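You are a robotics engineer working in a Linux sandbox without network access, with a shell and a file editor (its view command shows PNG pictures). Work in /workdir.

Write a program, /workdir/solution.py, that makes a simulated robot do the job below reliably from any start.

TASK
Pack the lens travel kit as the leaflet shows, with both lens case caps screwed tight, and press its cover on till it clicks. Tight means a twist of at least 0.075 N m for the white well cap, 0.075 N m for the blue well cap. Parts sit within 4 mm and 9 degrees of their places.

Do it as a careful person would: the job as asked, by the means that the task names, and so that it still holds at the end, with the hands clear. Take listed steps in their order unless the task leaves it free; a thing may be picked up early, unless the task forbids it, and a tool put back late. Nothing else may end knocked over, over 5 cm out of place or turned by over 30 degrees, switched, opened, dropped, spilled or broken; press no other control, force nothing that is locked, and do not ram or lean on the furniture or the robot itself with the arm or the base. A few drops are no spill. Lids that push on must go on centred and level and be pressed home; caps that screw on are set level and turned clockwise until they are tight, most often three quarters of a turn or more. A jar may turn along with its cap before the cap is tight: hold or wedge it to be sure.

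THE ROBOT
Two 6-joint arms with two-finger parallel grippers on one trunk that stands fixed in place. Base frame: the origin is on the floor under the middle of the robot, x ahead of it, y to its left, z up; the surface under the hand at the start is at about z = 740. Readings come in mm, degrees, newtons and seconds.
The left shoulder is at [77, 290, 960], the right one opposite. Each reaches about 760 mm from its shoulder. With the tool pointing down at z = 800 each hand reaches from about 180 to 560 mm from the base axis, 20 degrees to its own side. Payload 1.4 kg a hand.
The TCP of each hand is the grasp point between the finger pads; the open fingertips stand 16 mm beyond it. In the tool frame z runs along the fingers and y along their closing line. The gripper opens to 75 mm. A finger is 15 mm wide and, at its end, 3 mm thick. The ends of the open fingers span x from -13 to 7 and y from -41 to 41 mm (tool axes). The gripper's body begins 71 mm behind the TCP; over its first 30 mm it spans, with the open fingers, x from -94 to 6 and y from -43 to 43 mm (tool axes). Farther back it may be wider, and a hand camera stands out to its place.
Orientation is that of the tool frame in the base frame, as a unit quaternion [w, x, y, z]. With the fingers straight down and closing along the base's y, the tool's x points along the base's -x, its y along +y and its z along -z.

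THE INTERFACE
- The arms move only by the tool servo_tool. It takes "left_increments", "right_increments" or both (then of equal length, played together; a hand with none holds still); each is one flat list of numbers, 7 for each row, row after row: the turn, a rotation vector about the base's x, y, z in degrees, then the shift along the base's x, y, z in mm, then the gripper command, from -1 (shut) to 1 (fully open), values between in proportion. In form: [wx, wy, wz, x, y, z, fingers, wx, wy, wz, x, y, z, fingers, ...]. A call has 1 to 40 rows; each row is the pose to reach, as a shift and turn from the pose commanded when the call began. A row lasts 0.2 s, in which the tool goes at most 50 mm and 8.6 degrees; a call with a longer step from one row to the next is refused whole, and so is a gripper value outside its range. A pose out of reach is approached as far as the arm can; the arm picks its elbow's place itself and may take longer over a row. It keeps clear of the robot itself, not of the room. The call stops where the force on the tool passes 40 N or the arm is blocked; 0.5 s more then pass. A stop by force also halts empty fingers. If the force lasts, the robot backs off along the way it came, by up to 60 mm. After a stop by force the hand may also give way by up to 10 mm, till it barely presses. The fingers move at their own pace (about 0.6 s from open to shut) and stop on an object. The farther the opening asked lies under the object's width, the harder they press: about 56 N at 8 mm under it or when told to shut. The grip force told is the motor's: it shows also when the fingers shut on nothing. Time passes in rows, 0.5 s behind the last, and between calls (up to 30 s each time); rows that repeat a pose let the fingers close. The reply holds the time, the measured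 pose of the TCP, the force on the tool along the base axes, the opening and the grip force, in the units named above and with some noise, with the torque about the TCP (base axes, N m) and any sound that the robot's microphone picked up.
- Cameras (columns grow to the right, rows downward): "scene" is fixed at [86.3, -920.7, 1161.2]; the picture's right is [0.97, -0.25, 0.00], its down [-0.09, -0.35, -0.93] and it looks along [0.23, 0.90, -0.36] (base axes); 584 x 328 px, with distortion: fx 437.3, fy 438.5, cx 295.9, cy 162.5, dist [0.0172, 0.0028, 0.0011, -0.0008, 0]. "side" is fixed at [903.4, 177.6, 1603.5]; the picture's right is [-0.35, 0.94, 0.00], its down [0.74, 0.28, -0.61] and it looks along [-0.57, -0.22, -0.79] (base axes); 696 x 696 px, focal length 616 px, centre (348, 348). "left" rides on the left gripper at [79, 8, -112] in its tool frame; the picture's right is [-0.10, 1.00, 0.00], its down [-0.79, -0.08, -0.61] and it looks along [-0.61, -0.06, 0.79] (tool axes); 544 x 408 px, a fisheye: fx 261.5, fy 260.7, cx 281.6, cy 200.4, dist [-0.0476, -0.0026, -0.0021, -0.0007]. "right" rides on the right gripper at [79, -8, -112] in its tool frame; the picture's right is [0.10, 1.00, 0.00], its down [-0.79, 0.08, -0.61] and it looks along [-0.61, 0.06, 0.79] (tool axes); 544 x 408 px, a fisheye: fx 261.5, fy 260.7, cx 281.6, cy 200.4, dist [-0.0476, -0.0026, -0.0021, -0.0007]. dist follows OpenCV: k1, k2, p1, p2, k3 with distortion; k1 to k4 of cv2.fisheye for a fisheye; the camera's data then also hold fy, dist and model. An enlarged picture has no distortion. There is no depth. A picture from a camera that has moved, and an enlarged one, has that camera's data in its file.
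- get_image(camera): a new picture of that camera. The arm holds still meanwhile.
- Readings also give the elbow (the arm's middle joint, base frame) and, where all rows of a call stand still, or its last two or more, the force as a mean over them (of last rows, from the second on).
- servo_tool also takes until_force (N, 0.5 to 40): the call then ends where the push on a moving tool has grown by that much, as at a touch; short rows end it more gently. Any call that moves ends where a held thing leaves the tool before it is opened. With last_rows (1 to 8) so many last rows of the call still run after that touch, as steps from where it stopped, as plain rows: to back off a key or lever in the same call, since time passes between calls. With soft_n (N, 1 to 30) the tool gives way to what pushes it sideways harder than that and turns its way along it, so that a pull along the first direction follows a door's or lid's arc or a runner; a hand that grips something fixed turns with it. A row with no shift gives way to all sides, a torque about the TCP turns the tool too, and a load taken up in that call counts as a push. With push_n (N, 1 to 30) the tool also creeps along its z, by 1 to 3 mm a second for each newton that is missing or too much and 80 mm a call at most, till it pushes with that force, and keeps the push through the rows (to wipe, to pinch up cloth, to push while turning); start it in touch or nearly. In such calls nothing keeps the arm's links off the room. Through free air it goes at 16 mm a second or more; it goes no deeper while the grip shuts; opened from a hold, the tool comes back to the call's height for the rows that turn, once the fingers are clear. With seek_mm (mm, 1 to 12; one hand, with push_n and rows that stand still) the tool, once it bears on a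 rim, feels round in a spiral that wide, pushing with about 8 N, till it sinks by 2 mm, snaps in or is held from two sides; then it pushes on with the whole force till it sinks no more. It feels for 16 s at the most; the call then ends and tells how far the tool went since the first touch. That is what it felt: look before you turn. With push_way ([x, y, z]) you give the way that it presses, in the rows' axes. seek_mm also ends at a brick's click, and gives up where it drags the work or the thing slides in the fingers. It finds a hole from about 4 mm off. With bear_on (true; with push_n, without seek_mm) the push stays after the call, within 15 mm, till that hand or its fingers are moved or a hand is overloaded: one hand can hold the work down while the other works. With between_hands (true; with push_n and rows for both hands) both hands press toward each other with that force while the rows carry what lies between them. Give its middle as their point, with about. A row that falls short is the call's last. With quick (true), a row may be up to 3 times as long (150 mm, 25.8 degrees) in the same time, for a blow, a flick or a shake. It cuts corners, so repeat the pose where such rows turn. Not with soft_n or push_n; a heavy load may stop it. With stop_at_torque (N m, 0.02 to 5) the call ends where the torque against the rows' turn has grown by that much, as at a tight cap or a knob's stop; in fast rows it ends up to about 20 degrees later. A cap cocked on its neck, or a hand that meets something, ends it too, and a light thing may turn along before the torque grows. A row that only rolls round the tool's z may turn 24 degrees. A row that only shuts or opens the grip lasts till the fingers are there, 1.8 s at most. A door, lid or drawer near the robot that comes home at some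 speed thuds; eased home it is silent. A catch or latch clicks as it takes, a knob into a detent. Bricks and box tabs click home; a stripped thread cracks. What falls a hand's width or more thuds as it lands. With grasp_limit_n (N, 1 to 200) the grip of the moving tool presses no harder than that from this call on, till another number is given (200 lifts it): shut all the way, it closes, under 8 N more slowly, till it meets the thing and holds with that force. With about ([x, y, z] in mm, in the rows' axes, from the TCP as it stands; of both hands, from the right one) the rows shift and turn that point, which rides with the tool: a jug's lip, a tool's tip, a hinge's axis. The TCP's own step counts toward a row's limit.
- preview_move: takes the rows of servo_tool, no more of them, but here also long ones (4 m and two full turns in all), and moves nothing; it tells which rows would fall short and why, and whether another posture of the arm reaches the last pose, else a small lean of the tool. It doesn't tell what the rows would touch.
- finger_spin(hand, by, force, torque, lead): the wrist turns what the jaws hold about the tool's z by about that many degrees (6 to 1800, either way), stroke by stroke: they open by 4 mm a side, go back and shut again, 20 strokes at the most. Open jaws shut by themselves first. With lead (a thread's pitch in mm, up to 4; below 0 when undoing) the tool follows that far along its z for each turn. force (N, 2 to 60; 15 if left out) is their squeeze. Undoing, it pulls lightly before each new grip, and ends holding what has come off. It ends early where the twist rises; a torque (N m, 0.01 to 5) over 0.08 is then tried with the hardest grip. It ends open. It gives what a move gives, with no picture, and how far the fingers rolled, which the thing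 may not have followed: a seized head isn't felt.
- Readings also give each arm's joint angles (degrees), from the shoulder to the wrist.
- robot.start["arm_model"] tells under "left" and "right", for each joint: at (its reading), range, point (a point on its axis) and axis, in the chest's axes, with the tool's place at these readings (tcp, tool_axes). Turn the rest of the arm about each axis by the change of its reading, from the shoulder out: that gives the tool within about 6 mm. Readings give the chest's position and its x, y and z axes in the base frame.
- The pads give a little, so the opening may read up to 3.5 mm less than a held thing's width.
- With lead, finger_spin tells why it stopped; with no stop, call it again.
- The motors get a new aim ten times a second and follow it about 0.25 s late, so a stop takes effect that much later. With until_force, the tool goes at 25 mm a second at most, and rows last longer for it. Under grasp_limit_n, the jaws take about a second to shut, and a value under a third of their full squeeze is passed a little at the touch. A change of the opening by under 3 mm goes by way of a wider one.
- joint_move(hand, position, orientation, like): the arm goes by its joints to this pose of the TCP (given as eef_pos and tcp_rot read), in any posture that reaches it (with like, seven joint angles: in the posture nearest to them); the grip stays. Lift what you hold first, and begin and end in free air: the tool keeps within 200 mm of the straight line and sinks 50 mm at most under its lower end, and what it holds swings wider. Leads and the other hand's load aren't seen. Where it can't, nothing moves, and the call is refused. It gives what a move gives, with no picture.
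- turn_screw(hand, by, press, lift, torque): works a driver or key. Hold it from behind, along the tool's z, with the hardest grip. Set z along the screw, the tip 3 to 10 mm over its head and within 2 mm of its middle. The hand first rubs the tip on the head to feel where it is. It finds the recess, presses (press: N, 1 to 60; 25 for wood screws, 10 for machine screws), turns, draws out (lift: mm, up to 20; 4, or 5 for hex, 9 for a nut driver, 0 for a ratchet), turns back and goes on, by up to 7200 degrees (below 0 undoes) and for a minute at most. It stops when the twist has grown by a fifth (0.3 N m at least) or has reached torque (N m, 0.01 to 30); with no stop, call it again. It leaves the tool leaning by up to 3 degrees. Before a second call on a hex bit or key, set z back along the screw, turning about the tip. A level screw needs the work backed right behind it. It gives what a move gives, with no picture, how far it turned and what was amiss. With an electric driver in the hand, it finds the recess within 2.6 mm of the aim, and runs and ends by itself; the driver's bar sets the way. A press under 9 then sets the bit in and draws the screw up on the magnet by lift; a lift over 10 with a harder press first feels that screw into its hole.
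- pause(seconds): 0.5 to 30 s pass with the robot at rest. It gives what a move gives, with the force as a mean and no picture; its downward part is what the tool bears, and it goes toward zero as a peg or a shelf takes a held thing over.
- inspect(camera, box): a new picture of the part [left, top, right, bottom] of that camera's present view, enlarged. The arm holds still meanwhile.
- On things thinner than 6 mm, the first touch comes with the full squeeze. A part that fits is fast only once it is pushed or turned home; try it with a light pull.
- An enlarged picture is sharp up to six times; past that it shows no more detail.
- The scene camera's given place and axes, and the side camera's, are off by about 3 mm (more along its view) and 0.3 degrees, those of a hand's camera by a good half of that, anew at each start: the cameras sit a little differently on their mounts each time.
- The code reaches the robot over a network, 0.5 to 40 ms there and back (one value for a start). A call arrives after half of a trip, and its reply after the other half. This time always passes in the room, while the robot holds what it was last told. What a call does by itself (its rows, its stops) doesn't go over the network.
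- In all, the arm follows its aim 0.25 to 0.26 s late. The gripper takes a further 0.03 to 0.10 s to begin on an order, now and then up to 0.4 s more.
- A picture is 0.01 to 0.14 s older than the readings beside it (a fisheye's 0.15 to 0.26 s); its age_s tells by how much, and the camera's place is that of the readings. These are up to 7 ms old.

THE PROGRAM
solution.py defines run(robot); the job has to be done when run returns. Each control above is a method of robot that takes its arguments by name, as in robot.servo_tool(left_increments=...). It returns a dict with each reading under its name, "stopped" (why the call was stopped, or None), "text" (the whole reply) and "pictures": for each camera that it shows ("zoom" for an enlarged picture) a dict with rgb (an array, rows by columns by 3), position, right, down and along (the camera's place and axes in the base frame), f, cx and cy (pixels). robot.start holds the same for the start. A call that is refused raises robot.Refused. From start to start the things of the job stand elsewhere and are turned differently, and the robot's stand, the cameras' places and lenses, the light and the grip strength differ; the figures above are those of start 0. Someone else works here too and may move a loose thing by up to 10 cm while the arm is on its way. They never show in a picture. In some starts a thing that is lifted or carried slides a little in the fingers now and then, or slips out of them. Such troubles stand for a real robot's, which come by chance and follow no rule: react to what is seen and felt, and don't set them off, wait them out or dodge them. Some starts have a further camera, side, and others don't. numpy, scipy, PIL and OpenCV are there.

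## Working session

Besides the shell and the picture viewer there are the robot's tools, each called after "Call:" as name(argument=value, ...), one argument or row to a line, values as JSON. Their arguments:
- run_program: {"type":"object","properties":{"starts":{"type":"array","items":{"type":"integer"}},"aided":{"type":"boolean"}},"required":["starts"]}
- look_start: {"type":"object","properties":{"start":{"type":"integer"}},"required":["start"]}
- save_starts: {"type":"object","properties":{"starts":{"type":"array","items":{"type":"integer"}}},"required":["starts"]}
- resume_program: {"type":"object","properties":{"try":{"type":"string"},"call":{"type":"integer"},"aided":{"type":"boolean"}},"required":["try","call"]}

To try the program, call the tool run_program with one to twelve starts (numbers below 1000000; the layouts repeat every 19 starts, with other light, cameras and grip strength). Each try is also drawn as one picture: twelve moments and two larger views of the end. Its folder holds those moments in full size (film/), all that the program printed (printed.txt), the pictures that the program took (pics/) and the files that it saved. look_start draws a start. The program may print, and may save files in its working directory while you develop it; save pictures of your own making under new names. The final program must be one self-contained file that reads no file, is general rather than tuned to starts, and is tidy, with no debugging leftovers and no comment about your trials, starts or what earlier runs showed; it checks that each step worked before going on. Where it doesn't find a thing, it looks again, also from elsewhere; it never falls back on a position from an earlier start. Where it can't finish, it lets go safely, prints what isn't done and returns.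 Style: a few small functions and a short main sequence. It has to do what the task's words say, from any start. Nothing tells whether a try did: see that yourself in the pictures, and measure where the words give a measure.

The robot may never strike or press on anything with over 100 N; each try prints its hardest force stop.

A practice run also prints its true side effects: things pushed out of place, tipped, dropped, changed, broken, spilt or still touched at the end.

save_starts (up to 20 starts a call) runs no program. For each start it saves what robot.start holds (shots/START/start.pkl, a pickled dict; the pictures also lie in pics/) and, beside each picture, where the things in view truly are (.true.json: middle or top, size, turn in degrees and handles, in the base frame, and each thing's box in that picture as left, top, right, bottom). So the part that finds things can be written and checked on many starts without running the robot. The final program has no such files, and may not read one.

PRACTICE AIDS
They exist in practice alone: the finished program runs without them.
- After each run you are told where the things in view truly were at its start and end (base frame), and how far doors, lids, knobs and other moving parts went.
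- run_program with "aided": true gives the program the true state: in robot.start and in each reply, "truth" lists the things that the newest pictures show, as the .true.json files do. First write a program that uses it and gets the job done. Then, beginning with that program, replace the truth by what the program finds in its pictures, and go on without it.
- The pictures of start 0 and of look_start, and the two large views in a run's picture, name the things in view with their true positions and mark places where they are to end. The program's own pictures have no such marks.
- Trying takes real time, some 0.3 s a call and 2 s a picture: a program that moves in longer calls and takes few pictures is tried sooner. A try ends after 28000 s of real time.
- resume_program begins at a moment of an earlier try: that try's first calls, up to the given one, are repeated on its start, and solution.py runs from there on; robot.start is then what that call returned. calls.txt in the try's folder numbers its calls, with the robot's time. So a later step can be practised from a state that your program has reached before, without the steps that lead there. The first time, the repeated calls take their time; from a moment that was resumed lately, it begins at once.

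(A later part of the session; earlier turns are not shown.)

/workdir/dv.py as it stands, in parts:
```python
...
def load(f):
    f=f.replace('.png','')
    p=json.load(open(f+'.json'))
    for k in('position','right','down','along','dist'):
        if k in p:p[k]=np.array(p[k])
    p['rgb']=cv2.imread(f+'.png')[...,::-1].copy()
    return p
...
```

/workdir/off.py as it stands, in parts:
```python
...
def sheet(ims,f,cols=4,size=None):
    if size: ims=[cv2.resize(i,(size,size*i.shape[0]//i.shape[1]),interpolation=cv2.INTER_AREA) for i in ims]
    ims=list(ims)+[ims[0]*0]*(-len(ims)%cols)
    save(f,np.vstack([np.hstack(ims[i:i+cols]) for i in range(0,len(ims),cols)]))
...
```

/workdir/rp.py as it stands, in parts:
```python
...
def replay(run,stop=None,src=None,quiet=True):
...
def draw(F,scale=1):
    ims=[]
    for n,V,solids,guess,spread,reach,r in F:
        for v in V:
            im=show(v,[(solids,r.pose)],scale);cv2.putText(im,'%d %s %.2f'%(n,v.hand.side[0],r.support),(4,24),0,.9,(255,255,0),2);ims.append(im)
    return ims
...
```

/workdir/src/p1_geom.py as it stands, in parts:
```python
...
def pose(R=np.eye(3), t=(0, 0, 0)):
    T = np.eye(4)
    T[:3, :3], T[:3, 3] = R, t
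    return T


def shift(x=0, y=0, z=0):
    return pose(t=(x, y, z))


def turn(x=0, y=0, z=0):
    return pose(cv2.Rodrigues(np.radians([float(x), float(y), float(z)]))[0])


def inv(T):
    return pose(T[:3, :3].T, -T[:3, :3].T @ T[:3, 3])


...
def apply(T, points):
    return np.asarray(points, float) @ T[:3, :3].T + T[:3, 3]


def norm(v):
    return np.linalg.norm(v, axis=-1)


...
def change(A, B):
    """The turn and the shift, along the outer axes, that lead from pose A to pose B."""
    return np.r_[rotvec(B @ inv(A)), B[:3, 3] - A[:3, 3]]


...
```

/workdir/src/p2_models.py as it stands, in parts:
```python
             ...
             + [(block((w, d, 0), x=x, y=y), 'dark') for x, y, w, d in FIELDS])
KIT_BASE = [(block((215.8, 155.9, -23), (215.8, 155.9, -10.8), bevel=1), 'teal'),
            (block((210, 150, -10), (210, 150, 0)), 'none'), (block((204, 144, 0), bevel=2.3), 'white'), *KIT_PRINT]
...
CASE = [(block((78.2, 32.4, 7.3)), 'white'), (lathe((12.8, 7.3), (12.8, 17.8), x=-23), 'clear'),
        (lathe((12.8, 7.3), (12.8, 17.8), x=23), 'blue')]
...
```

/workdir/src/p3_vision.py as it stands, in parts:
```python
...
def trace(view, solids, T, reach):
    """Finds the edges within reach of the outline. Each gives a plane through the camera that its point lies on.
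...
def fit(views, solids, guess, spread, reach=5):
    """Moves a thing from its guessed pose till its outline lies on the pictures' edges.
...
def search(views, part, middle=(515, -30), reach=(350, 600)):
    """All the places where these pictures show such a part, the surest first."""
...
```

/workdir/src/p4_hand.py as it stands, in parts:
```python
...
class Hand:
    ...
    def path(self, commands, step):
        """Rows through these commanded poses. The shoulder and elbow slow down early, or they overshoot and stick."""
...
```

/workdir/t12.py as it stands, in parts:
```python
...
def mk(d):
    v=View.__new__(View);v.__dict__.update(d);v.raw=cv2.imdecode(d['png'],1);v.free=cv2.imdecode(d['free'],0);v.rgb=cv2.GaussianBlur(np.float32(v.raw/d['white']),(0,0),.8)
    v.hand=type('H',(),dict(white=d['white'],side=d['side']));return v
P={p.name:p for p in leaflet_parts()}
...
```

View /workdir/tmp/s.png

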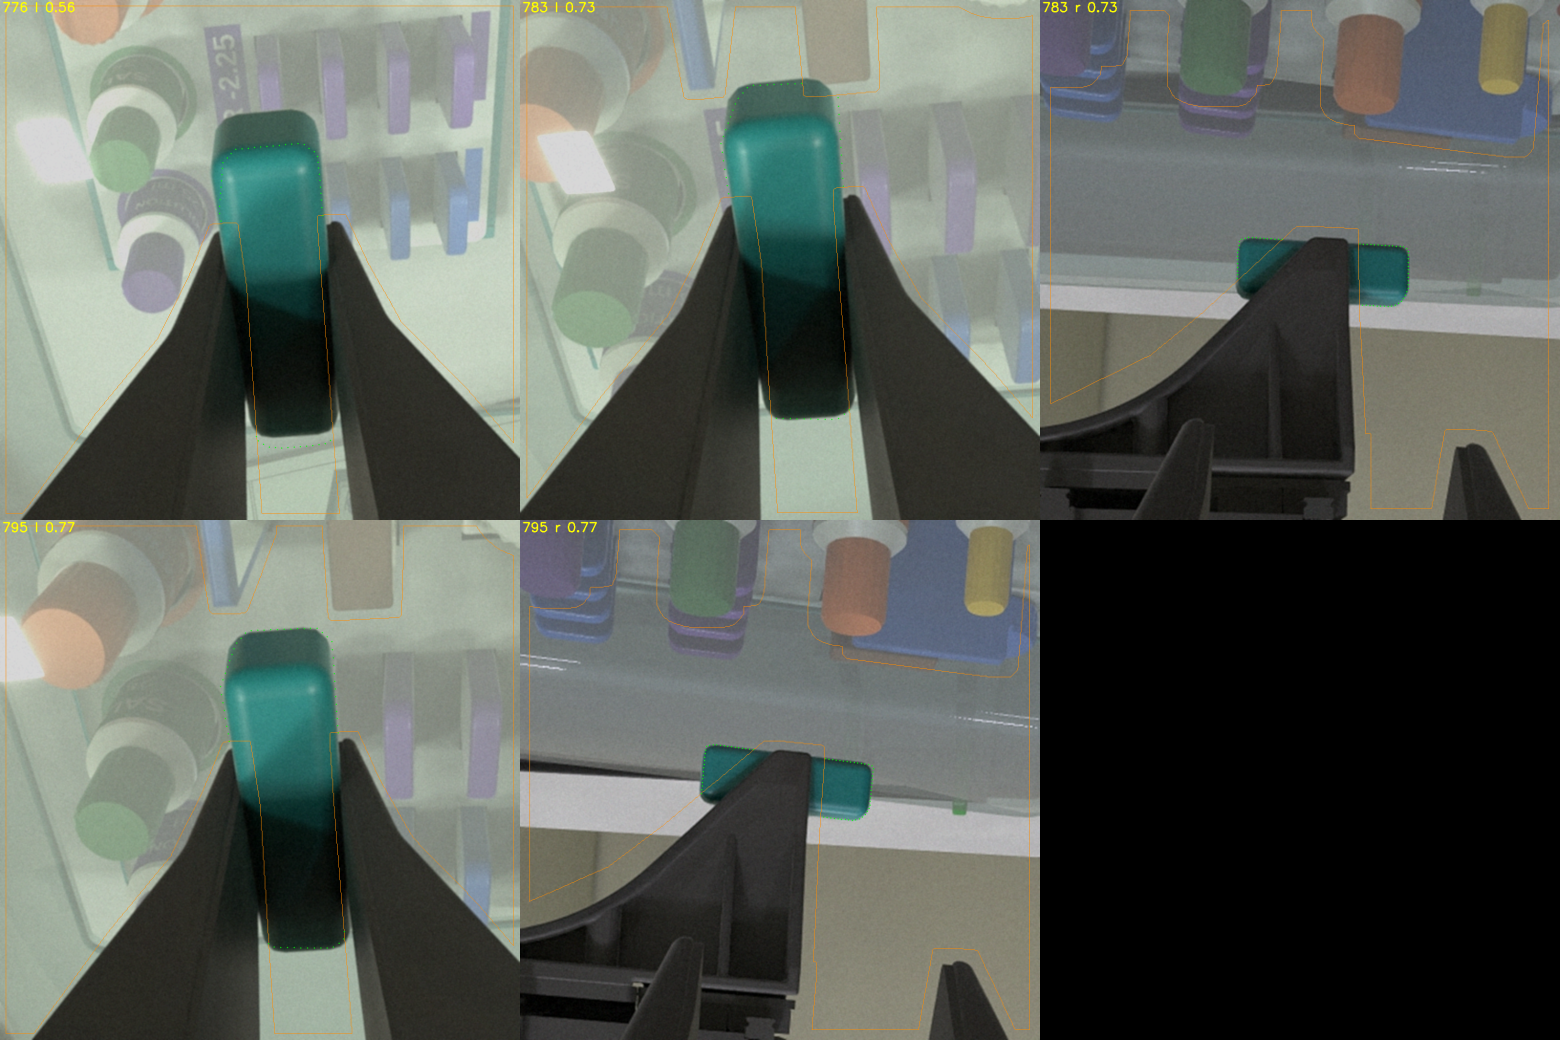

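```bash
cd /workdir; awk '/^== white cap/,/^== blue cap/' runs/040_start214/printed.txt | grep -vE "rest|kit |TEXT" | cut -c1-130 | sed 's/  */ /g' | head -60; grep -h "NOTE slid" runs/0[34]*/printed.txt | wc -l;  grep "NOTE slid" runs/0[34]*/printed.txt
```

```text
== white cap 107 right cost 7.8 width 32 tilt 20 z 20 [ 245.25 -361.84 744.36] 
 pre 1.00 1.00 [ 0.01 -0.04 0. -3.28 -0.08 0.23] z 744.6
 pre 0.90 1.00 [ 0.02 -0.07 0. -0. 0.33 0.47] z 745.1
 settle [ 0.54 -0.01 -0.15] e 124
 gap 31.1 55.1
 seen 0.57 [115] [ 0.41 0.12 0. 0.09 -0.48 -0.5 ]
 seen 0.44 [114, 0] [ 0.41 0.1 -0. 0.42 -2.31 5.28]
 peck [0 0] [0. 0.] [ 0.11 -0.19 0.25 -0.17 0.34 4.74]
 peck [0 0] [ 0.08 -0.17] [-0.06 0.23 0.39 -1.06 -1.5 10.56]
 seen 0.62 [108, 0] [ 1.04 0.43 -0.01 -0.11 0.69 -0.27]
 peck [0 0] [ 0.36 -0.77] [-0.18 -0.1 0.06 0.28 -0.09 4.81]
 peck [0 0] [ 0.4 -1.11] [ 0.07 -0.07 0.07 0.62 -0.29 4.72]
 seen 0.58 [107, 0] [ 0.61 0.19 0. 0.03 0.17 -0.31]
 peck [0 0] [0.37 1.14] [-0.6 -0.03 0.08 0.24 -0.83 4.56]
 peck [0 0] [0.43 2.13] [-0.56 0.15 0.04 0.35 -0.23 4.5 ]
 home [-0.18 -0.07 0.25 0.3 -0.46 4.6 ]
 seen 0.59 [106, 0] [ 0.51 0.16 -0. -0.06 0.04 0.04]
 peck [0 0] [-1.28 -0.72] [-0.09 -0.31 -0.32 0.17 -0.85 4.46]
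 home [-0.04 -0.17 -0.18 -0.11 -0.52 4.81]
 peck [0 0] [-1.87 -0.82] [-0.36 0.27 0.09 -3.16 -1.63 10.46]
 seen 0.67 [103, 0] [ 0.33 0.17 -0. -0.12 0.06 -0.09]
 peck [0 0] [ 1.65 -0.4 ] [-0.31 0.2 0.33 0.68 -1.52 4.61]
 peck [0 0] [2.14 0.15] [-0.3 0.26 0.07 0.58 -1.48 4.49]
 home [ 0.06 -0.07 0.18 0.53 -0.53 4.59]
 seen 0.63 [100, 0] [ 0.29 0.15 -0. -0.04 0.06 -0.06]
 peck [0 0] [-1.04 1.59] [-0.45 -0.05 0.04 -0.39 -0.39 4.57]
 peck [0 0] [-1.37 2.58] [-0.29 -0.05 -0.08 -1.12 0.12 4.58]
 seen 0.63 [98, 0] [ 0.25 0.14 -0. -0.04 0.05 -0.1 ]
 peck [0 0] [-0.35 -2.05] [-0.08 -0.18 -0.3 0.51 -1.52 4.47]
 home [-0.08 -0.16 -0.28 0.23 -1.15 4.78]
 peck [0 0] [-0.64 -2.5 ] [-0.07 -0.18 -0.26 0.56 -1.27 4.28]
 home [ 0.37 -0.05 -0.14 0.04 -0.04 4.76]
 seen 0.66 [97, 0] [ 0.28 0.16 -0. -0.02 0.09 -0.28]
 peck [0 0] [1.79 1.36] [-0.4 0.29 0.11 0.66 -0.58 4.54]
 peck [0 0] [2.36 2.33] [-0.32 -0.22 0.19 2.77 0.33 10.37]
 seen 0.66 [84, 0] [ 1. 0.42 -0.01 -0.03 0.3 -0.71]
NOTE slid 0.85 [11. 3. -1. -0. 3. -6.]
 peck [0 0] [-2.39 0.24] [-1.03 -0.25 -0.64 -0.79 -0. 0.33]
 home [-0.72 0.06 -0.44 -0.13 -1.53 1.36]
 settle [-1.39 -2.05 -3.37] e 92
 settle [-0.1 0.01 -1.22] e 93
 gap 31.1 55.0
 twist right tilt 1 turn 187 False 31.1 [-0.04 0.22 0.65]
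 settle [-1.97 -0.85 -3.79] e 92
 settle [-1.38 -0.73 -0.78] e 92
 gap 31.1 54.8
 twist right tilt 2 turn 186 False 31.1 [ 5.37 -9.31 -0.6 ]
 settle [ -2.54 -1.43 -11.43] e 91
 settle [ 0.08 0.58 -2.26] e 93
 settle [-1.25 -0.87 -0.38] e 93
 gap 31.1 55.0
 twist right tilt 0 turn 186 False 31.1 [-2.68 -5.39 -0.82]
 settle [-2.27 -2.33 -5.3 ] e 92
 settle [ 0.61 0. -0.8 ] e 94
 gap 31.4 55.3
 twist right tilt 1 turn 73 True 31.4 [ 0.41 -0.11 -0.51]
 settle [-1.41 -0.98 -5.03] e 92
 settle [-1.02 -0.61 -1.06] e 92
 gap 31.1 54.6
 twist right tilt 0 turn -0 True 31.1 [-0.66 0.89 -0.06]
3
runs/037_start203/printed.txt:NOTE slid 0.99 [ 0.  0.  2. -3.  2.  4.]
runs/040_start214/printed.txt:NOTE slid 0.85 [11.  3. -1. -0.  3. -6.]
runs/040_start215/printed.txt:NOTE slid 0.73 [ 6. -5. -0.  1. 10.  3.]
```

```bash
cd /workdir && cat > q.py <<'E'
from rp import *
G,F=replay('040_start214',235)
F=[f for f in F if 115<=f[0]<=235 and f[2] is not G['KIT_BASE']]
out={}
for f in F:
    if f[0] not in out or f[-1].count>out[f[0]][-1].count: out[f[0]]=f
print(out.keys());o=list(out.values())
sheet(draw(o[1:3]+o[-2:],2),'tmp/s.png',4,400)
E
python3 q.py
```

```text
end: Done()
dict_keys([121, 128, 140, 152, 165, 178, 191, 203, 217, 229])
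```

View /workdir/tmp/s.png

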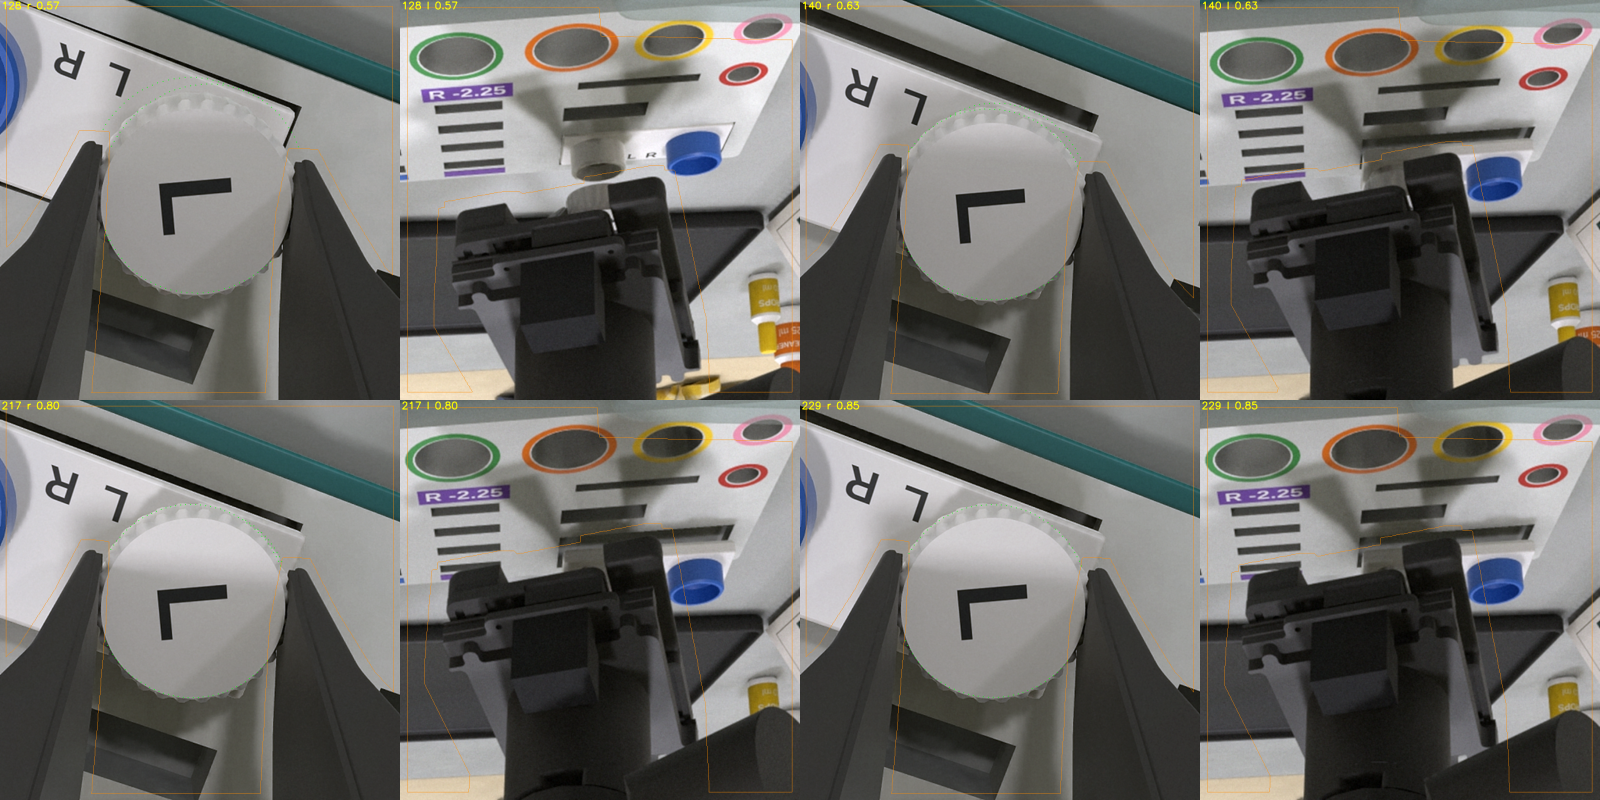

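```bash
cd /workdir; cat > hs.py <<'E'
# hs.py glob : big in-hand corrections versus the height reached at home
import glob,re,collections,numpy as np,sys
np.set_printoptions(precision=1,suppress=True)
H=collections.defaultdict(list)
for f in sorted(glob.glob('runs/%s/printed.txt'%sys.argv[1])):
    for blk in open(f).read().split('\n== ')[1:]:
        head=blk.split('\n')[0];m=re.match(r'(\D+) (\d+) (\w+) cost (\S+) width (\d+) tilt (\d+)',head)
        if not m or ' home ' not in blk: continue
        pre,post=blk.rsplit(' home ',1);home=np.array(re.search(r'\[([^\]]*)\]',post)[1].split(),float)
        L=[l for l in pre.split('\n') if ' seen ' in l or 'NOTE slid' in l];L=[l for l,n in zip(L,L[1:]+['']) if 'NOTE' not in n]
        S=np.array([re.findall(r'\[([^\]]*)\]',l)[-1].split() for l in L],float);s=S.sum(0)
        name=m[1] if 'cap' in m[1] else m[1].split()[-1];H[name,m[5]].append([np.linalg.norm(s[:2]),np.linalg.norm(s[3:5]),s[5],home[5],home[5]-s[5]])
        if abs(s[5])>2.7 or np.linalg.norm(s[:3])>4.5 or np.linalg.norm(s[3:5])>4:
            print(f[5:-12].replace('_start','/'),name,m[2],'w'+m[5],'t'+m[6],s,'home %.1f'%home[5],'P%d'%blk.count(' peck '),re.search(r'\d.*?\]',L[1])[0])
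for k,v in sorted(H.items()): v=np.array(v);print(k,len(v),'turn,xy,z,home,home0: mean',v.mean(0),'sd',v.std(0))
E
python3 hs.py '0[34][57890]*'
```

```text
035/52 blister 366 w28 t5 [-2.2  4.8  0.  -1.1 -0.6  1.3] home 5.7 P1 0.81 [67, 46]
035/52 cover 778 w16 t0 [ 1.3  0.5  0.  -1.9  4.3  1.3] home 0.6 P1 0.93 [59, 41]
035/58 blister 440 w7 t5 [ 0.1  0.  -0.1 -0.7 -1.9 -4.5] home -4.4 P1 0.61 [54, 73]
035/61 blister 393 w7 t10 [ 0.5 -1.2  0.   1.1  0.3  2.7] home -0.1 P1 0.79 [38, 71]
035/68 tube 574 w14 t0 [-0.5 -0.3 -0.   0.9 -1.1 -3. ] home -3.8 P1 0.79 [112, 104]
035/71 blister 487 w7 t20 [ 1.4  0.7  0.  -0.9 -0.6  5.5] home 1.8 P1 0.52 [25, 42]
035/71 cover 778 w16 t0 [ 1.4  0.6 -0.  -0.8  1.8 -2.7] home 0.2 P1 0.95 [57, 38]
035/72 blister 545 w7 t35 [-2.5 -0.2 -0.  -0.2  1.6  3.7] home 1.7 P1 0.82 [65, 54]
035/74 blister 336 w28 t35 [-0.6 -7.  -0.   0.7  0.4 -0.5] home 1.1 P1 0.77 [85, 48]
035/74 blister 427 w28 t25 [-0.5 -4.7  0.   0.9 -0.7 -1.9] home -2.1 P1 0.58 [85, 56]
035/74 blister 458 w28 t30 [-0.8 -7.6  0.   1.5 -0.1 -0.4] home 2.9 P1 0.72 [84, 53]
035/75 blister 409 w7 t25 [-0.2 -0.1 -0.1  0.1  1.1  4. ] home 2.0 P1 0.72 [59, 44]
035/75 blister 469 w7 t20 [ 0.5 -0.2  0.   1.1  0.8 -3. ] home -4.5 P1 0.49 [37, 39]
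035/75 mirror 501 w5 t10 [-0.1  0.3 -0.  -0.2 -0.2 -3.1] home -0.5 P1 0.80 [64, 96]
035/75 tube 565 w14 t15 [ 0.2  0.1  0.   0.8  1.9 -3.1] home -3.2 P2 0.74 [129, 114]
037/199 blister 318 w7 t35 [ 0.3 -1.1 -0.  -0.2 -0.2  3.2] home 1.0 P1 0.93 [63, 36]
037/201 blister 462 w7 t5 [-0.1 -0.1 -0.1 -0.2  0.4  3.1] home 0.7 P1 0.89 [48, 22]
037/201 wipes 558 w12 t15 [ 0.4 -0.1  0.1 -0.1  0.9 -4. ] home -0.5 P1 0.79 [74, 78]
037/202 blister 314 w28 t30 [-0.9 -2.1 -0.   2.5 -1.3 -3.6] home -3.3 P1 0.71 [89, 43]
037/202 blister 348 w28 t35 [-3.8 -6.8 -0.   2.  -1.2 -0.9] home 1.2 P1 0.76 [85, 38]
037/202 blister 415 w28 t25 [ 3.5  6.6 -0.   0.1 -0.4  0.8] home 4.1 P1 0.88 [76, 37]
037/202 blister 480 w28 t30 [-3.3 -5.8 -0.1  3.2 -2.  -1.7] home 0.9 P6 0.78 [85, 44]
037/202 blister 546 w28 t35 [-3.4 -6.  -0.1  3.4 -2.1 -2. ] home 0.5 P11 0.71 [85, 43]
037/202 cover 922 w56 t30 [ 0.4  0.8 -0.   0.4 -0.3 -6.3] home -1.4 P1 0.76 [103, 35]
037/203 blister 533 w7 t35 [ 0.3 -0.4 -0.1 -0.1 -0.2  3.1] home 0.4 P1 0.91 [65, 35]
037/203 blister 563 w7 t30 [ 0.1 -0.3 -0.1 -0.1 -0.1  3. ] home 0.2 P1 0.93 [61, 31]
037/203 mirror 593 w5 t25 [-0.1 -0.2  1.9 -2.8  2.2  4.4] home -0.1 P1 0.99 [ 0.  0.  2. -3.  2.  4.]
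037/204 blister 486 w7 t20 [-4.9 -3.   0.  -2.3  1.7  3.9] home 4.2 P1 0.56 [51, 0]
037/204 wipes 548 w12 t25 [-0.4 -0.2  0.1 -0.6  0.8 -4.7] home -0.8 P1 0.88 [80, 56]
037/204 cover 768 w16 t0 [ 1.3  0.4  0.  -1.8  4.   1.7] home -0.0 P1 0.95 [58, 40]
037/205 cover 813 w16 t10 [-0.1 -0.   0.1 -0.1 -1.4 -6.4] home -1.6 P1 0.89 [66, 57]
037/206 tube 569 w14 t0 [ 0.7  0.1  0.  -1.8  2.1  3.4] home -1.1 P1 0.89 [111, 84]
037/206 cover 759 w16 t0 [ 1.6  0.5 -0.  -0.5  1.2 -3.5] home 0.6 P1 0.93 [57, 42]
037/207 blister 315 w28 t35 [-1.8 -8.8 -0.   2.1 -0.2 -0.1] home 3.0 P1 0.82 [86, 50]
037/207 blister 406 w28 t25 [-1.  -7.   0.1  1.6 -0.2  0. ] home -0.7 P1 0.66 [83, 52]
037/207 blister 436 w28 t25 [-1.2 -7.3  0.1  2.1 -0.3  0.4] home 1.3 P1 0.79 [79, 51]
037/208 blister 431 w7 t15 [-5.3  1.4 -0.1 -0.2 -0.5  0.2] home -0.0 P1 0.70 [61, 51]
037/210 mirror 508 w5 t0 [ 0.1 -0.2  0.   1.9 10.9 -0.8] home -0.8 P2 0.82 [39, 63]
037/210 wipes 590 w12 t0 [ 1.5 -0.   0.1 -0.1 -1.7  4.1] home 3.0 P1 0.91 [59, 42]
038/77 case 80 w26 t0 [-0.9  0.4  0.7 -0.8  0.9 -3.1] home -0.7 P3 0.84 [167, 157]
039/12 blister 320 w7 t35 [-0.7  0.7  0.1 -0.4 -0.4  3.1] home 0.7 P1 0.83 [63]
040/211 cover 762 w16 t30 [-0.2  0.   0.  -0.2  1.  -4.3] home 0.8 P1 0.96 [75]
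040/214 white cap 107 w32 t20 [15.1  4.6 -1.   0.2  1.4 -2.3] home 1.4 P17 0.44 [114, 0]
040/216 blister 476 w7 t0 [ 1.3 -0.4  0.  -1.  -0.8 -3.9] home -4.4 P1 0.78 [49, 65]
040/218 blister 319 w7 t35 [ 0.1  0.3  0.1 -0.2 -0.1  3.2] home 0.8 P1 0.90 [63, 34]
040/219 blister 402 w28 t20 [-0.5 -7.  -0.1  1.5  0.2  0.5] home 0.1 P2 0.58 [78, 49]
040/221 blister 429 w28 t35 [-3.6 -6.5 -0.   2.7 -1.7 -1.6] home 1.2 P2 0.78 [83, 43]
040/221 cover 779 w56 t30 [ 0.  -0.6 -0.1  1.1 -0.  -4.3] home -1.0 P1 0.66 [95, 27]
040/222 blister 491 w7 t35 [ 0.8  1.5 -0.1 -0.4  0.2  3. ] home -0.1 P1 0.94 [66, 41]
040/222 blister 523 w7 t35 [ 0.6  0.4 -0.1 -0.7  0.3 -5.8] home -6.8 P1 0.71 [82, 49]
('blister', '28') 36 turn,xy,z,home,home0: mean [ 3.7  1.4 -0.3  0.5  0.9] sd [2.7 1.  1.  2.  1.7]
('blister', '7') 260 turn,xy,z,home,home0: mean [ 1.   1.1  0.7 -0.4 -1.2] sd [1.  0.7 1.3 1.  1. ]
('blue cap', '32') 48 turn,xy,z,home,home0: mean [0.7 0.6 0.2 0.8 0.6] sd [0.4 0.4 0.7 0.4 0.8]
('bottle', '13') 36 turn,xy,z,home,home0: mean [ 0.5  0.6 -1.2 -0.1  1. ] sd [0.4 0.5 0.6 0.7 0.6]
('bottle', '19') 116 turn,xy,z,home,home0: mean [ 0.4  0.7 -0.8 -0.5  0.3] sd [0.3 0.4 0.5 0.6 0.7]
('case', '26') 48 turn,xy,z,home,home0: mean [ 0.7  0.8 -1.  -0.6  0.4] sd [0.3 0.5 0.8 0.5 1.1]
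('cover', '16') 29 turn,xy,z,home,home0: mean [ 0.6  1.5  0.1 -1.  -1.1] sd [0.5 1.  1.9 0.9 2.3]
('cover', '56') 10 turn,xy,z,home,home0: mean [ 1.2  0.6 -1.3 -0.8  0.5] sd [1.  0.4 2.3 1.1 2.2]
('mirror', '5') 34 turn,xy,z,home,home0: mean [ 0.5  1.  -0.1 -0.8 -0.7] sd [0.5 1.9 1.3 1.  1.3]
('mirror', '50') 2 turn,xy,z,home,home0: mean [ 2.   1.5  0.6 -0.8 -1.4] sd [0.1 0.1 0.1 0.  0.2]
('tube', '14') 36 turn,xy,z,home,home0: mean [ 0.6  1.1 -0.  -1.1 -1.1] sd [0.3 0.7 1.6 0.9 1.5]
('wand', '12') 36 turn,xy,z,home,home0: mean [ 0.6  1.  -0.7 -1.1 -0.4] sd [0.6 0.8 0.8 0.4 0.8]
('white cap', '32') 47 turn,xy,z,home,home0: mean [ 1.3  0.7 -0.7  0.9  1.6] sd [2.2 0.5 0.9 0.5 0.9]
('wipes', '12') 34 turn,xy,z,home,home0: mean [ 0.7  0.8  0.1 -0.2 -0.3] sd [0.6 0.6 1.4 0.9 1.2]
('wipes', '36') 1 turn,xy,z,home,home0: mean [ 0.6  0.9 -0.4  0.3  0.7] sd [0. 0. 0. 0. 0.]
```

```bash
cd /workdir; cat cv.py t12.py st.py; ls -la tmp/cv_* | head -3; grep -n "class Replay" -A28 off.py
```

```text
# cv.py run : caches the views of approach and of the held sightings -> tmp/cv_run.pkl
from rp import *
run=sys.argv[1]
d=f'/workdir/runs/{run}';s=open(d+'/solution.py').read().split('import pickle, traceback')[0]
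G={};exec(compile(s,'sol','exec'),G);R=Replay(run);G['REC']=R
cf=d+'/search.pkl';C=pickle.load(open(cf,'rb')) if os.path.exists(cf) else {};s0=G['search'];f0=G['fit']
def search2(v,p,*a):
    k=(R.n,p.name)
    if k not in C: C[k]=[tuple(x) for x in s0(v,p,*a)];pickle.dump(C,open(cf,'wb'))
    return [G['Find'](*x) for x in C[k]]
G['search']=search2
OUT=[];LAST=[];E_=G['Errand']
def fit2(views,solids,guess,spread,*a,**k):
    r=f0(views,solids,guess,spread,*a,**k);LAST.append((list(views),solids,guess,spread,r.pose));del LAST[:-12];return r
G['fit']=fit2
def pv(v): return dict(png=cv2.imencode('.png',v.raw)[1],free=cv2.imencode('.png',v.free)[1],f=v.f,centre=v.centre,pose=v.pose,tool=v.tool,white=v.hand.white,side=v.hand.side,gap=v.gap)
def pack_(f): return dict(views=[pv(v) for v in f[0]],solids=f[1],guess=f[2],spread=f[3],old=f[4],n=R.n)
def wrap(name,after):
    f=getattr(E_,name)
    def g(e,*a,**k):
        before=e.part.pose;r=f(e,*a,**k);after(e,before);return r
    setattr(E_,name,g)
wrap('approach',lambda e,T:OUT.append(dict(run=run,name=e.part.name,T0=T,T=e.part.pose,pre=pack_([f for f in LAST if len(f[0])==2][-1]),held=[],home=[])))
wrap('pick',lambda e,T:OUT[-1].update(held0=e.held))
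wrap('sight_held',lambda e,T:len(OUT[-1]['held'])<3 and OUT[-1]['held'].append(dict(pack_(LAST[-1]),tool=e.hand.pose,held=e.held)))
sb=E_.sunk_below
def sb2(e,T):
    if np.allclose(T,e.seat): OUT[-1]['home'].append(dict(n=R.n,tool=e.hand.pose,seat=T,held=e.held))
    return sb(e,T)
E_.sunk_below=sb2
try:
    with contextlib.redirect_stdout(io.StringIO()): G['run'](R)
except (Done,Exception) as e: print('end:',repr(e))
pickle.dump(OUT,open(f'tmp/cv_{run}.pkl','wb'))
import off
from off import *
np.set_printoptions(precision=1,suppress=True,linewidth=200,sign=' ',floatmode='fixed')
def mk(d):
    v=View.__new__(View);v.__dict__.update(d);v.raw=cv2.imdecode(d['png'],1);v.free=cv2.imdecode(d['free'],0);v.rgb=cv2.GaussianBlur(np.float32(v.raw/d['white']),(0,0),.8)
    v.hand=type('H',(),dict(white=d['white'],side=d['side']));return v
P={p.name:p for p in leaflet_parts()}
def cases():
    for f in sorted(glob.glob('tmp/cv_*.pkl')):
        for o in pickle.load(open(f,'rb')):
            if o['home'] and len(o['held'])>1:
                h=o['home'][0];o['err']=lambda held,h=h:(h['tool']@held-h['seat'])[2,3]+.7
                if o['err'](o['held0'])<12: yield o
def report(D):
    for k in sorted(D):
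        v=np.array(D[k]);print('%-8s'%k,len(v),'mean',v.mean(0),'sd',v.std(0),'max',abs(v).max(0))
if __name__=='__main__':
  SET=[(.25,.001,.06,30),(.25,.4,.06,30),(.25,1,.06,30),(.4,.6,.12,30),(.12,.6,.06,30)]
  D=collections.defaultdict(list)
  for o in cases():
    p=P[o['name']];row=[o['err'](o['held0'])]
    if sys.argv[1]=='held':
        c=o['held'][1];V=[mk(d) for d in c['views']];row.append(o['err'](c['held']))
    else: c=o['pre'];V=[mk(d) for d in c['views']]
    for off.BIAS,off.SLACK,off.NOISE,off.WORTH in SET:
        if sys.argv[1]=='held':
            s=max((fit(V,c['solids'],c['guess'],c['spread'],r) for r in(3,9)),key=lambda f:f.count);row.append(o['err'](inv(c['tool'])@s.pose))
        else:
            T=stand(V[::-1],p,stand(V[:1],p,o['T0'],8).pose,8).pose;row.append(row[0]+(T-o['T'])[2,3])
    if sys.argv[1]!='held': row.append(row[0]+(o['T0']-o['T'])[2,3])
    D[o['name'].split()[-1]].append(row)
  report(D)
# state(run,N) -> locals of the run's own solution at call N
from rp import *
import off
def state(run,N):
    LOC={}
    class Stop(Done):
        def __init__(s):
            f=sys._getframe();fr=[]
            while f: fr.append(f);f=f.f_back
            for f in fr[::-1]:
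                if f.f_code.co_filename=='sol': LOC.update(f.f_locals)
    off.Done=Stop
    G,F=replay(run,N);return G,F,LOC
-rw-r--r-- 1 agent agent 40532571 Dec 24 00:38 tmp/cv_031_start41.pkl
-rw-r--r-- 1 agent agent 44071958 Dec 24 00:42 tmp/cv_031_start42.pkl
-rw-r--r-- 1 agent agent 41178564 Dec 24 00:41 tmp/cv_031_start43.pkl
57:class Replay:
58-    Refused=type('Refused',(Exception,),{})
59-    def __init__(s,run,stop=None,lenient=False): s.L=read_log(run); s.start=unpack(s.L[0][2]); s.n=0; s.stop=stop or len(s.L)-1; s.lenient=lenient
60-    def __getattr__(s,name):
61-        def call(**k):
62-            if s.n>=s.stop: raise Done()
63-            s.n+=1
64-            if s.L[s.n][0]!=name: print('DIVERGED at',s.n,name,s.L[s.n][0]); raise Done()
65-            r=unpack(s.L[s.n][2])
66-            if s.lenient: r['text']=''
67-            return r
68-        return call
```

```bash
cd /workdir && mkdir -p tmp/old && mv tmp/cv_031* tmp/old/ && export OMP_NUM_THREADS=1 OPENBLAS_NUM_THREADS=1 && (ls runs | grep -E '^(040|037)' | sort -r | xargs -P 2 -n 1 python3 cv.py > tmp/cv.log 2>&1 &) ; sleep 420; cat tmp/cv.log; ls tmp/cv_0*
```

```text
tmp/cv_034_start45.pkl
tmp/cv_034_start69.pkl
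tmp/cv_040_start219.pkl
tmp/cv_040_start220.pkl
tmp/cv_040_start221.pkl
tmp/cv_040_start222.pkl
```

View /workdir/runs/040_start214/film.png

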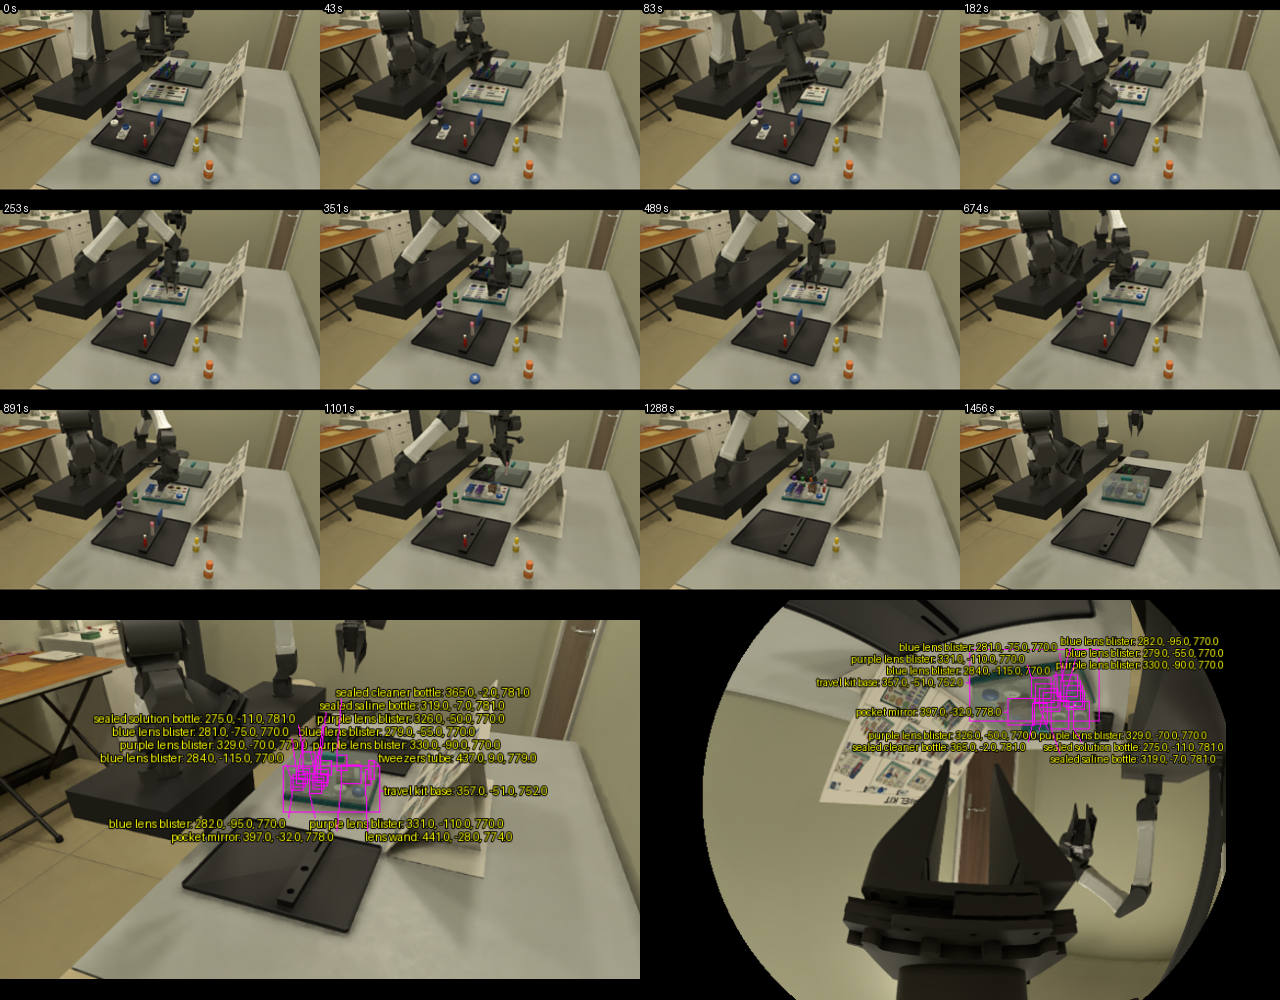

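```bash
cd /workdir && mv tmp/cv_034* tmp/old/; cat > t14.py <<'E'
# t14.py k : all candidate in-hand fits for the cached cases -> tmp/h_run.pkl
from t12 import *
PADS=shift(z=10)
SET=[(1,1),(1.5,1),(2.5,2)]
STARTS=[(0,0,3),(0,0,9),(-5,0,3),(-10,0,3),(4,0,3),(-3,-10,6),(-3,10,6)]
def cands(o,c,s,sw,starts=STARTS):
    V=c['V'];p=P[o['name']];rel=inv(PADS)@o['held0'];pads=c['tool']@PADS
    solids=[(apply(rel,k),paint) for k,paint in p.solids];a=3 if p.solids is CASE else .2
    out=[]
    for z,y,reach in starts:
        f=fit(V,solids,shift(z=z)@pads@turn(y=y),[a,max(a,sw),a,s,.6,s],reach)
        out.append(dict(held=inv(c['tool'])@f.pose@rel,count=f.count,support=f.support,d=change(np.eye(4),inv(pads)@f.pose)))
    return out
if __name__=='__main__':
  for f in sorted(glob.glob('tmp/cv_0*.pkl'))[int(sys.argv[1])::int(sys.argv[2])]:
    g=f.replace('cv_','h_')
    if os.path.exists(g): continue
    OUT=[]
    for o in pickle.load(open(f,'rb')):
        if len(o['held'])<2: continue
        c=o['held'][1];c['V']=[mk(d) for d in c['views']]
        OUT.append(dict(run=o['run'],name=o['name'],n=c['n'],gap=c['V'][0].gap,held0=o['held0'],old=c['held'],tool=c['tool'],home=o['home'],pts=[len(trace(v,P[o['name']].solids,c['tool']@o['held0'],1)) for v in c['V']],c={k:cands(o,c,*k) for k in SET}))
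        del c['V']
    pickle.dump(OUT,open(g,'wb'))
E
sleep 560; ls tmp/cv_0* | wc -l
```

```text
10
```

```bash
cd /workdir && sleep 570; ls tmp/cv_0* | wc -l; cat tmp/cv.log
```

```text
17
```

```bash
cd /workdir && while pgrep -f cv.py >/dev/null && [ $(ls tmp/cv_0* | wc -l) -lt 24 ]; do sleep 5; [ $SECONDS -gt 560 ] && break; done; ls tmp/cv_0* | wc -l
```

```text
18
```

```bash
cd /workdir && export OMP_NUM_THREADS=1 OPENBLAS_NUM_THREADS=1; while [ $(ls tmp/cv_0* | wc -l) -lt 24 ]; do sleep 5; [ $SECONDS -gt 200 ] && break; done; (timeout 360 python3 t14.py 0 2 & timeout 360 python3 t14.py 1 2; wait); ls tmp/h_0* | wc -l
```

```text
18
```

```bash
cd /workdir && cat tmp/cv.log; ps aux | grep cv.py | head -3; cat > t15.py <<'E'
# t15.py : compares choices among the candidate in-hand fits
from t12 import *
O=[o for f in sorted(glob.glob('tmp/h_0*.pkl')) for o in pickle.load(open(f,'rb'))]
def err(o,held): h=o['home'][0];return (inv(h['seat'])@h['tool']@held)[:3,3]
def key(o): return (o['name'] if 'cap' in o['name'] else o['name'].split()[-1])+('W' if o['gap']>25 and 'cap' not in o['name'] else '')
def choose(o,k,ratio=1.2,k2=None,first=1):
    C=o['c'][k];a=max(C[:first],key=lambda c:c['count']);b=max(o['c'][k2 or k],key=lambda c:c['count'])
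    if len(o['pts'])>1 and o['pts'][1]>15 and b['count']>ratio*a['count'] and b['support']>a['support']+.08: a=b
    return a['held'] if a['support']>.4 else o['held0']
M={'nom':lambda o:o['held0'],'old':lambda o:o['old']}
for k in [(1,1),(1.5,1),(2.5,2)]:
    M['%g-'%k[0]]=lambda o,k=k:choose(o,k,99);M['%g'%k[0]]=lambda o,k=k:choose(o,k,1.15,(2.5,2))
if __name__=='__main__':
  for ax in (2,1,0):
    print('axis',ax,'sd/max',list(M))
    for n in sorted({key(o) for o in O}):
        S=[o for o in O if key(o)==n and o['home']];r=[]
        for f in M.values():
            e=np.array([err(o,f(o))[ax] for o in S]);e-=np.median(e)*(ax==2);r.append('%.1f/%.1f'%(np.sqrt((e**2).mean()),abs(e).max()))
        print('%-10s%4d'%(n,len(S)),*r)
E
python3 t15.py
```

```text
agent    14711  0.0  0.0   3528  2388 ?        S    06:37   0:00 xargs -P 2 -n 1 python3 cv.py
axis 2 sd/max ['nom', 'old', '1-', '1', '1.5-', '1.5', '2.5-', '2.5']
blister    127 0.9/2.8 1.1/6.4 0.8/2.8 0.7/2.8 0.8/3.8 0.7/3.8 0.8/3.6 0.8/3.6
blisterW    17 1.7/4.5 1.4/4.2 1.6/3.7 1.5/3.8 1.6/3.8 1.5/3.9 1.6/3.5 1.5/3.7
blue cap    18 0.9/2.0 0.5/1.0 0.5/1.0 0.5/1.0 0.5/0.9 0.5/0.9 0.5/1.1 0.5/1.1
bottle      72 0.8/2.1 0.6/2.0 0.7/2.0 0.7/2.0 0.6/1.7 0.6/1.7 0.6/1.6 0.6/1.6
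case        18 0.7/1.6 0.4/0.9 0.5/1.4 0.5/1.4 0.5/1.5 0.5/1.5 0.5/1.6 0.5/1.6
cover       13 2.8/6.8 1.1/1.8 2.3/6.4 2.0/6.4 2.0/6.0 2.0/6.0 2.1/6.5 2.1/6.5
coverW       4 2.1/3.7 1.0/1.6 2.0/3.4 2.0/3.4 2.1/3.7 2.1/3.7 2.2/3.9 2.2/3.9
mirror      17 0.8/1.4 0.8/1.9 0.6/1.1 0.6/1.1 0.6/1.1 0.6/1.1 1.0/3.2 1.0/3.2
mirrorW      1 0.0/0.0 0.0/0.0 0.0/0.0 0.0/0.0 0.0/0.0 0.0/0.0 0.0/0.0 0.0/0.0
tube        18 1.6/3.8 0.6/1.4 0.9/2.2 0.9/2.2 0.5/0.9 0.6/1.1 0.5/0.9 0.6/1.0
wand        18 0.8/1.6 0.4/0.9 0.5/1.0 0.4/0.8 0.4/0.7 0.4/0.7 0.4/0.8 0.4/0.8
white cap   17 0.9/1.7 1.2/4.4 0.6/1.4 0.6/1.4 0.6/1.3 0.6/1.3 1.3/4.8 1.3/4.8
wipes       17 1.3/4.6 1.0/3.3 1.1/4.3 0.5/1.2 1.1/4.1 0.5/1.1 0.7/1.4 0.7/1.4
wipesW       1 0.0/0.0 0.0/0.0 0.0/0.0 0.0/0.0 0.0/0.0 0.0/0.0 0.0/0.0 0.0/0.0
axis 1 sd/max ['nom', 'old', '1-', '1', '1.5-', '1.5', '2.5-', '2.5']
blister    127 1.2/4.0 1.2/4.2 1.2/4.1 1.2/4.1 1.2/4.1 1.2/4.1 1.2/4.1 1.2/4.1
blisterW    17 2.9/6.4 1.7/4.3 2.2/5.2 1.9/4.3 2.2/5.2 1.9/4.2 2.2/5.2 2.0/4.1
blue cap    18 0.7/1.4 0.6/1.3 0.7/1.4 0.7/1.4 0.7/1.4 0.7/1.4 0.7/1.5 0.7/1.5
bottle      72 1.3/2.9 1.0/2.2 1.0/2.3 1.0/2.3 1.0/2.3 1.0/2.3 1.0/2.3 1.0/2.3
case        18 1.7/3.5 1.3/2.5 1.5/3.5 1.5/3.5 1.5/3.5 1.5/3.5 1.5/3.5 1.5/3.5
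cover       13 1.1/1.8 1.1/1.9 1.1/2.1 1.1/2.1 1.1/2.0 1.1/2.0 1.1/2.0 1.1/2.0
coverW       4 1.9/3.5 1.5/2.7 1.7/3.3 1.7/3.3 1.6/2.6 1.6/2.6 1.4/2.5 1.4/2.5
mirror      17 1.1/2.0 1.0/2.1 1.1/2.0 1.1/2.0 1.1/2.0 1.1/2.0 1.1/2.1 1.0/2.1
mirrorW      1 3.0/3.0 1.5/1.5 2.4/2.4 1.4/1.4 2.3/2.3 1.4/1.4 1.5/1.5 1.5/1.5
tube        18 2.8/5.1 2.5/4.2 2.7/5.0 2.5/4.2 2.7/5.0 2.5/4.2 2.6/5.0 2.5/4.2
wand        18 0.9/1.7 0.7/1.2 0.8/1.2 0.7/1.2 0.7/1.2 0.7/1.2 0.7/1.2 0.7/1.2
white cap   17 1.2/2.8 0.9/2.1 1.0/2.2 1.0/2.2 1.0/2.1 1.0/2.1 0.9/2.1 0.9/2.1
wipes       17 1.3/2.5 1.3/2.4 1.3/2.4 1.3/2.4 1.3/2.5 1.3/2.5 1.3/2.4 1.3/2.4
wipesW       1 2.5/2.5 1.6/1.6 1.7/1.7 1.7/1.7 1.5/1.5 1.5/1.5 1.3/1.3 1.3/1.3
axis 0 sd/max ['nom', 'old', '1-', '1', '1.5-', '1.5', '2.5-', '2.5']
blister    127 1.6/4.1 1.1/3.3 1.2/3.3 1.1/3.3 1.1/3.4 1.1/3.4 1.1/3.2 1.1/3.2
blisterW    17 1.2/2.5 1.3/2.7 1.3/2.6 1.3/2.6 1.3/2.6 1.3/2.6 1.3/2.6 1.3/2.6
blue cap    18 0.7/1.3 0.6/1.1 0.6/1.1 0.6/1.1 0.6/1.2 0.6/1.2 0.6/1.4 0.6/1.4
bottle      72 1.3/2.5 1.1/2.4 1.1/2.4 1.1/2.4 1.1/2.4 1.1/2.4 1.1/2.4 1.1/2.4
case        18 1.5/4.3 1.6/5.5 1.5/5.2 1.5/5.2 1.6/5.2 1.6/5.2 1.6/5.2 1.6/5.2
cover       13 2.0/5.2 1.0/2.2 1.1/2.6 1.0/2.6 1.1/2.3 1.1/2.3 1.2/2.0 1.2/2.0
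coverW       4 0.3/0.7 0.3/0.5 0.4/0.8 0.4/0.8 0.3/0.5 0.3/0.5 0.3/0.7 0.3/0.7
mirror      17 3.4/11.9 1.5/2.7 3.3/11.9 1.7/3.0 3.2/11.9 1.4/2.9 3.3/11.9 1.6/3.7
mirrorW      1 1.6/1.6 1.3/1.3 1.4/1.4 1.4/1.4 1.4/1.4 1.4/1.4 1.4/1.4 1.4/1.4
tube        18 1.8/4.2 1.1/2.3 1.6/5.0 1.2/3.1 1.6/5.0 1.1/2.5 1.5/5.0 1.0/2.4
wand        18 1.1/3.1 0.8/1.4 1.0/2.0 0.9/1.6 0.9/1.6 0.9/1.6 0.9/1.6 0.9/1.6
white cap   17 0.8/1.4 0.8/1.5 0.7/1.3 0.7/1.3 0.8/1.4 0.8/1.4 0.8/1.5 0.8/1.5
wipes       17 1.5/3.1 1.3/3.1 1.5/3.0 1.5/3.0 1.5/3.1 1.5/3.1 1.5/3.1 1.5/3.1
wipesW       1 0.9/0.9 1.1/1.1 1.1/1.1 1.1/1.1 1.1/1.1 1.1/1.1 1.0/1.0 1.0/1.0
```

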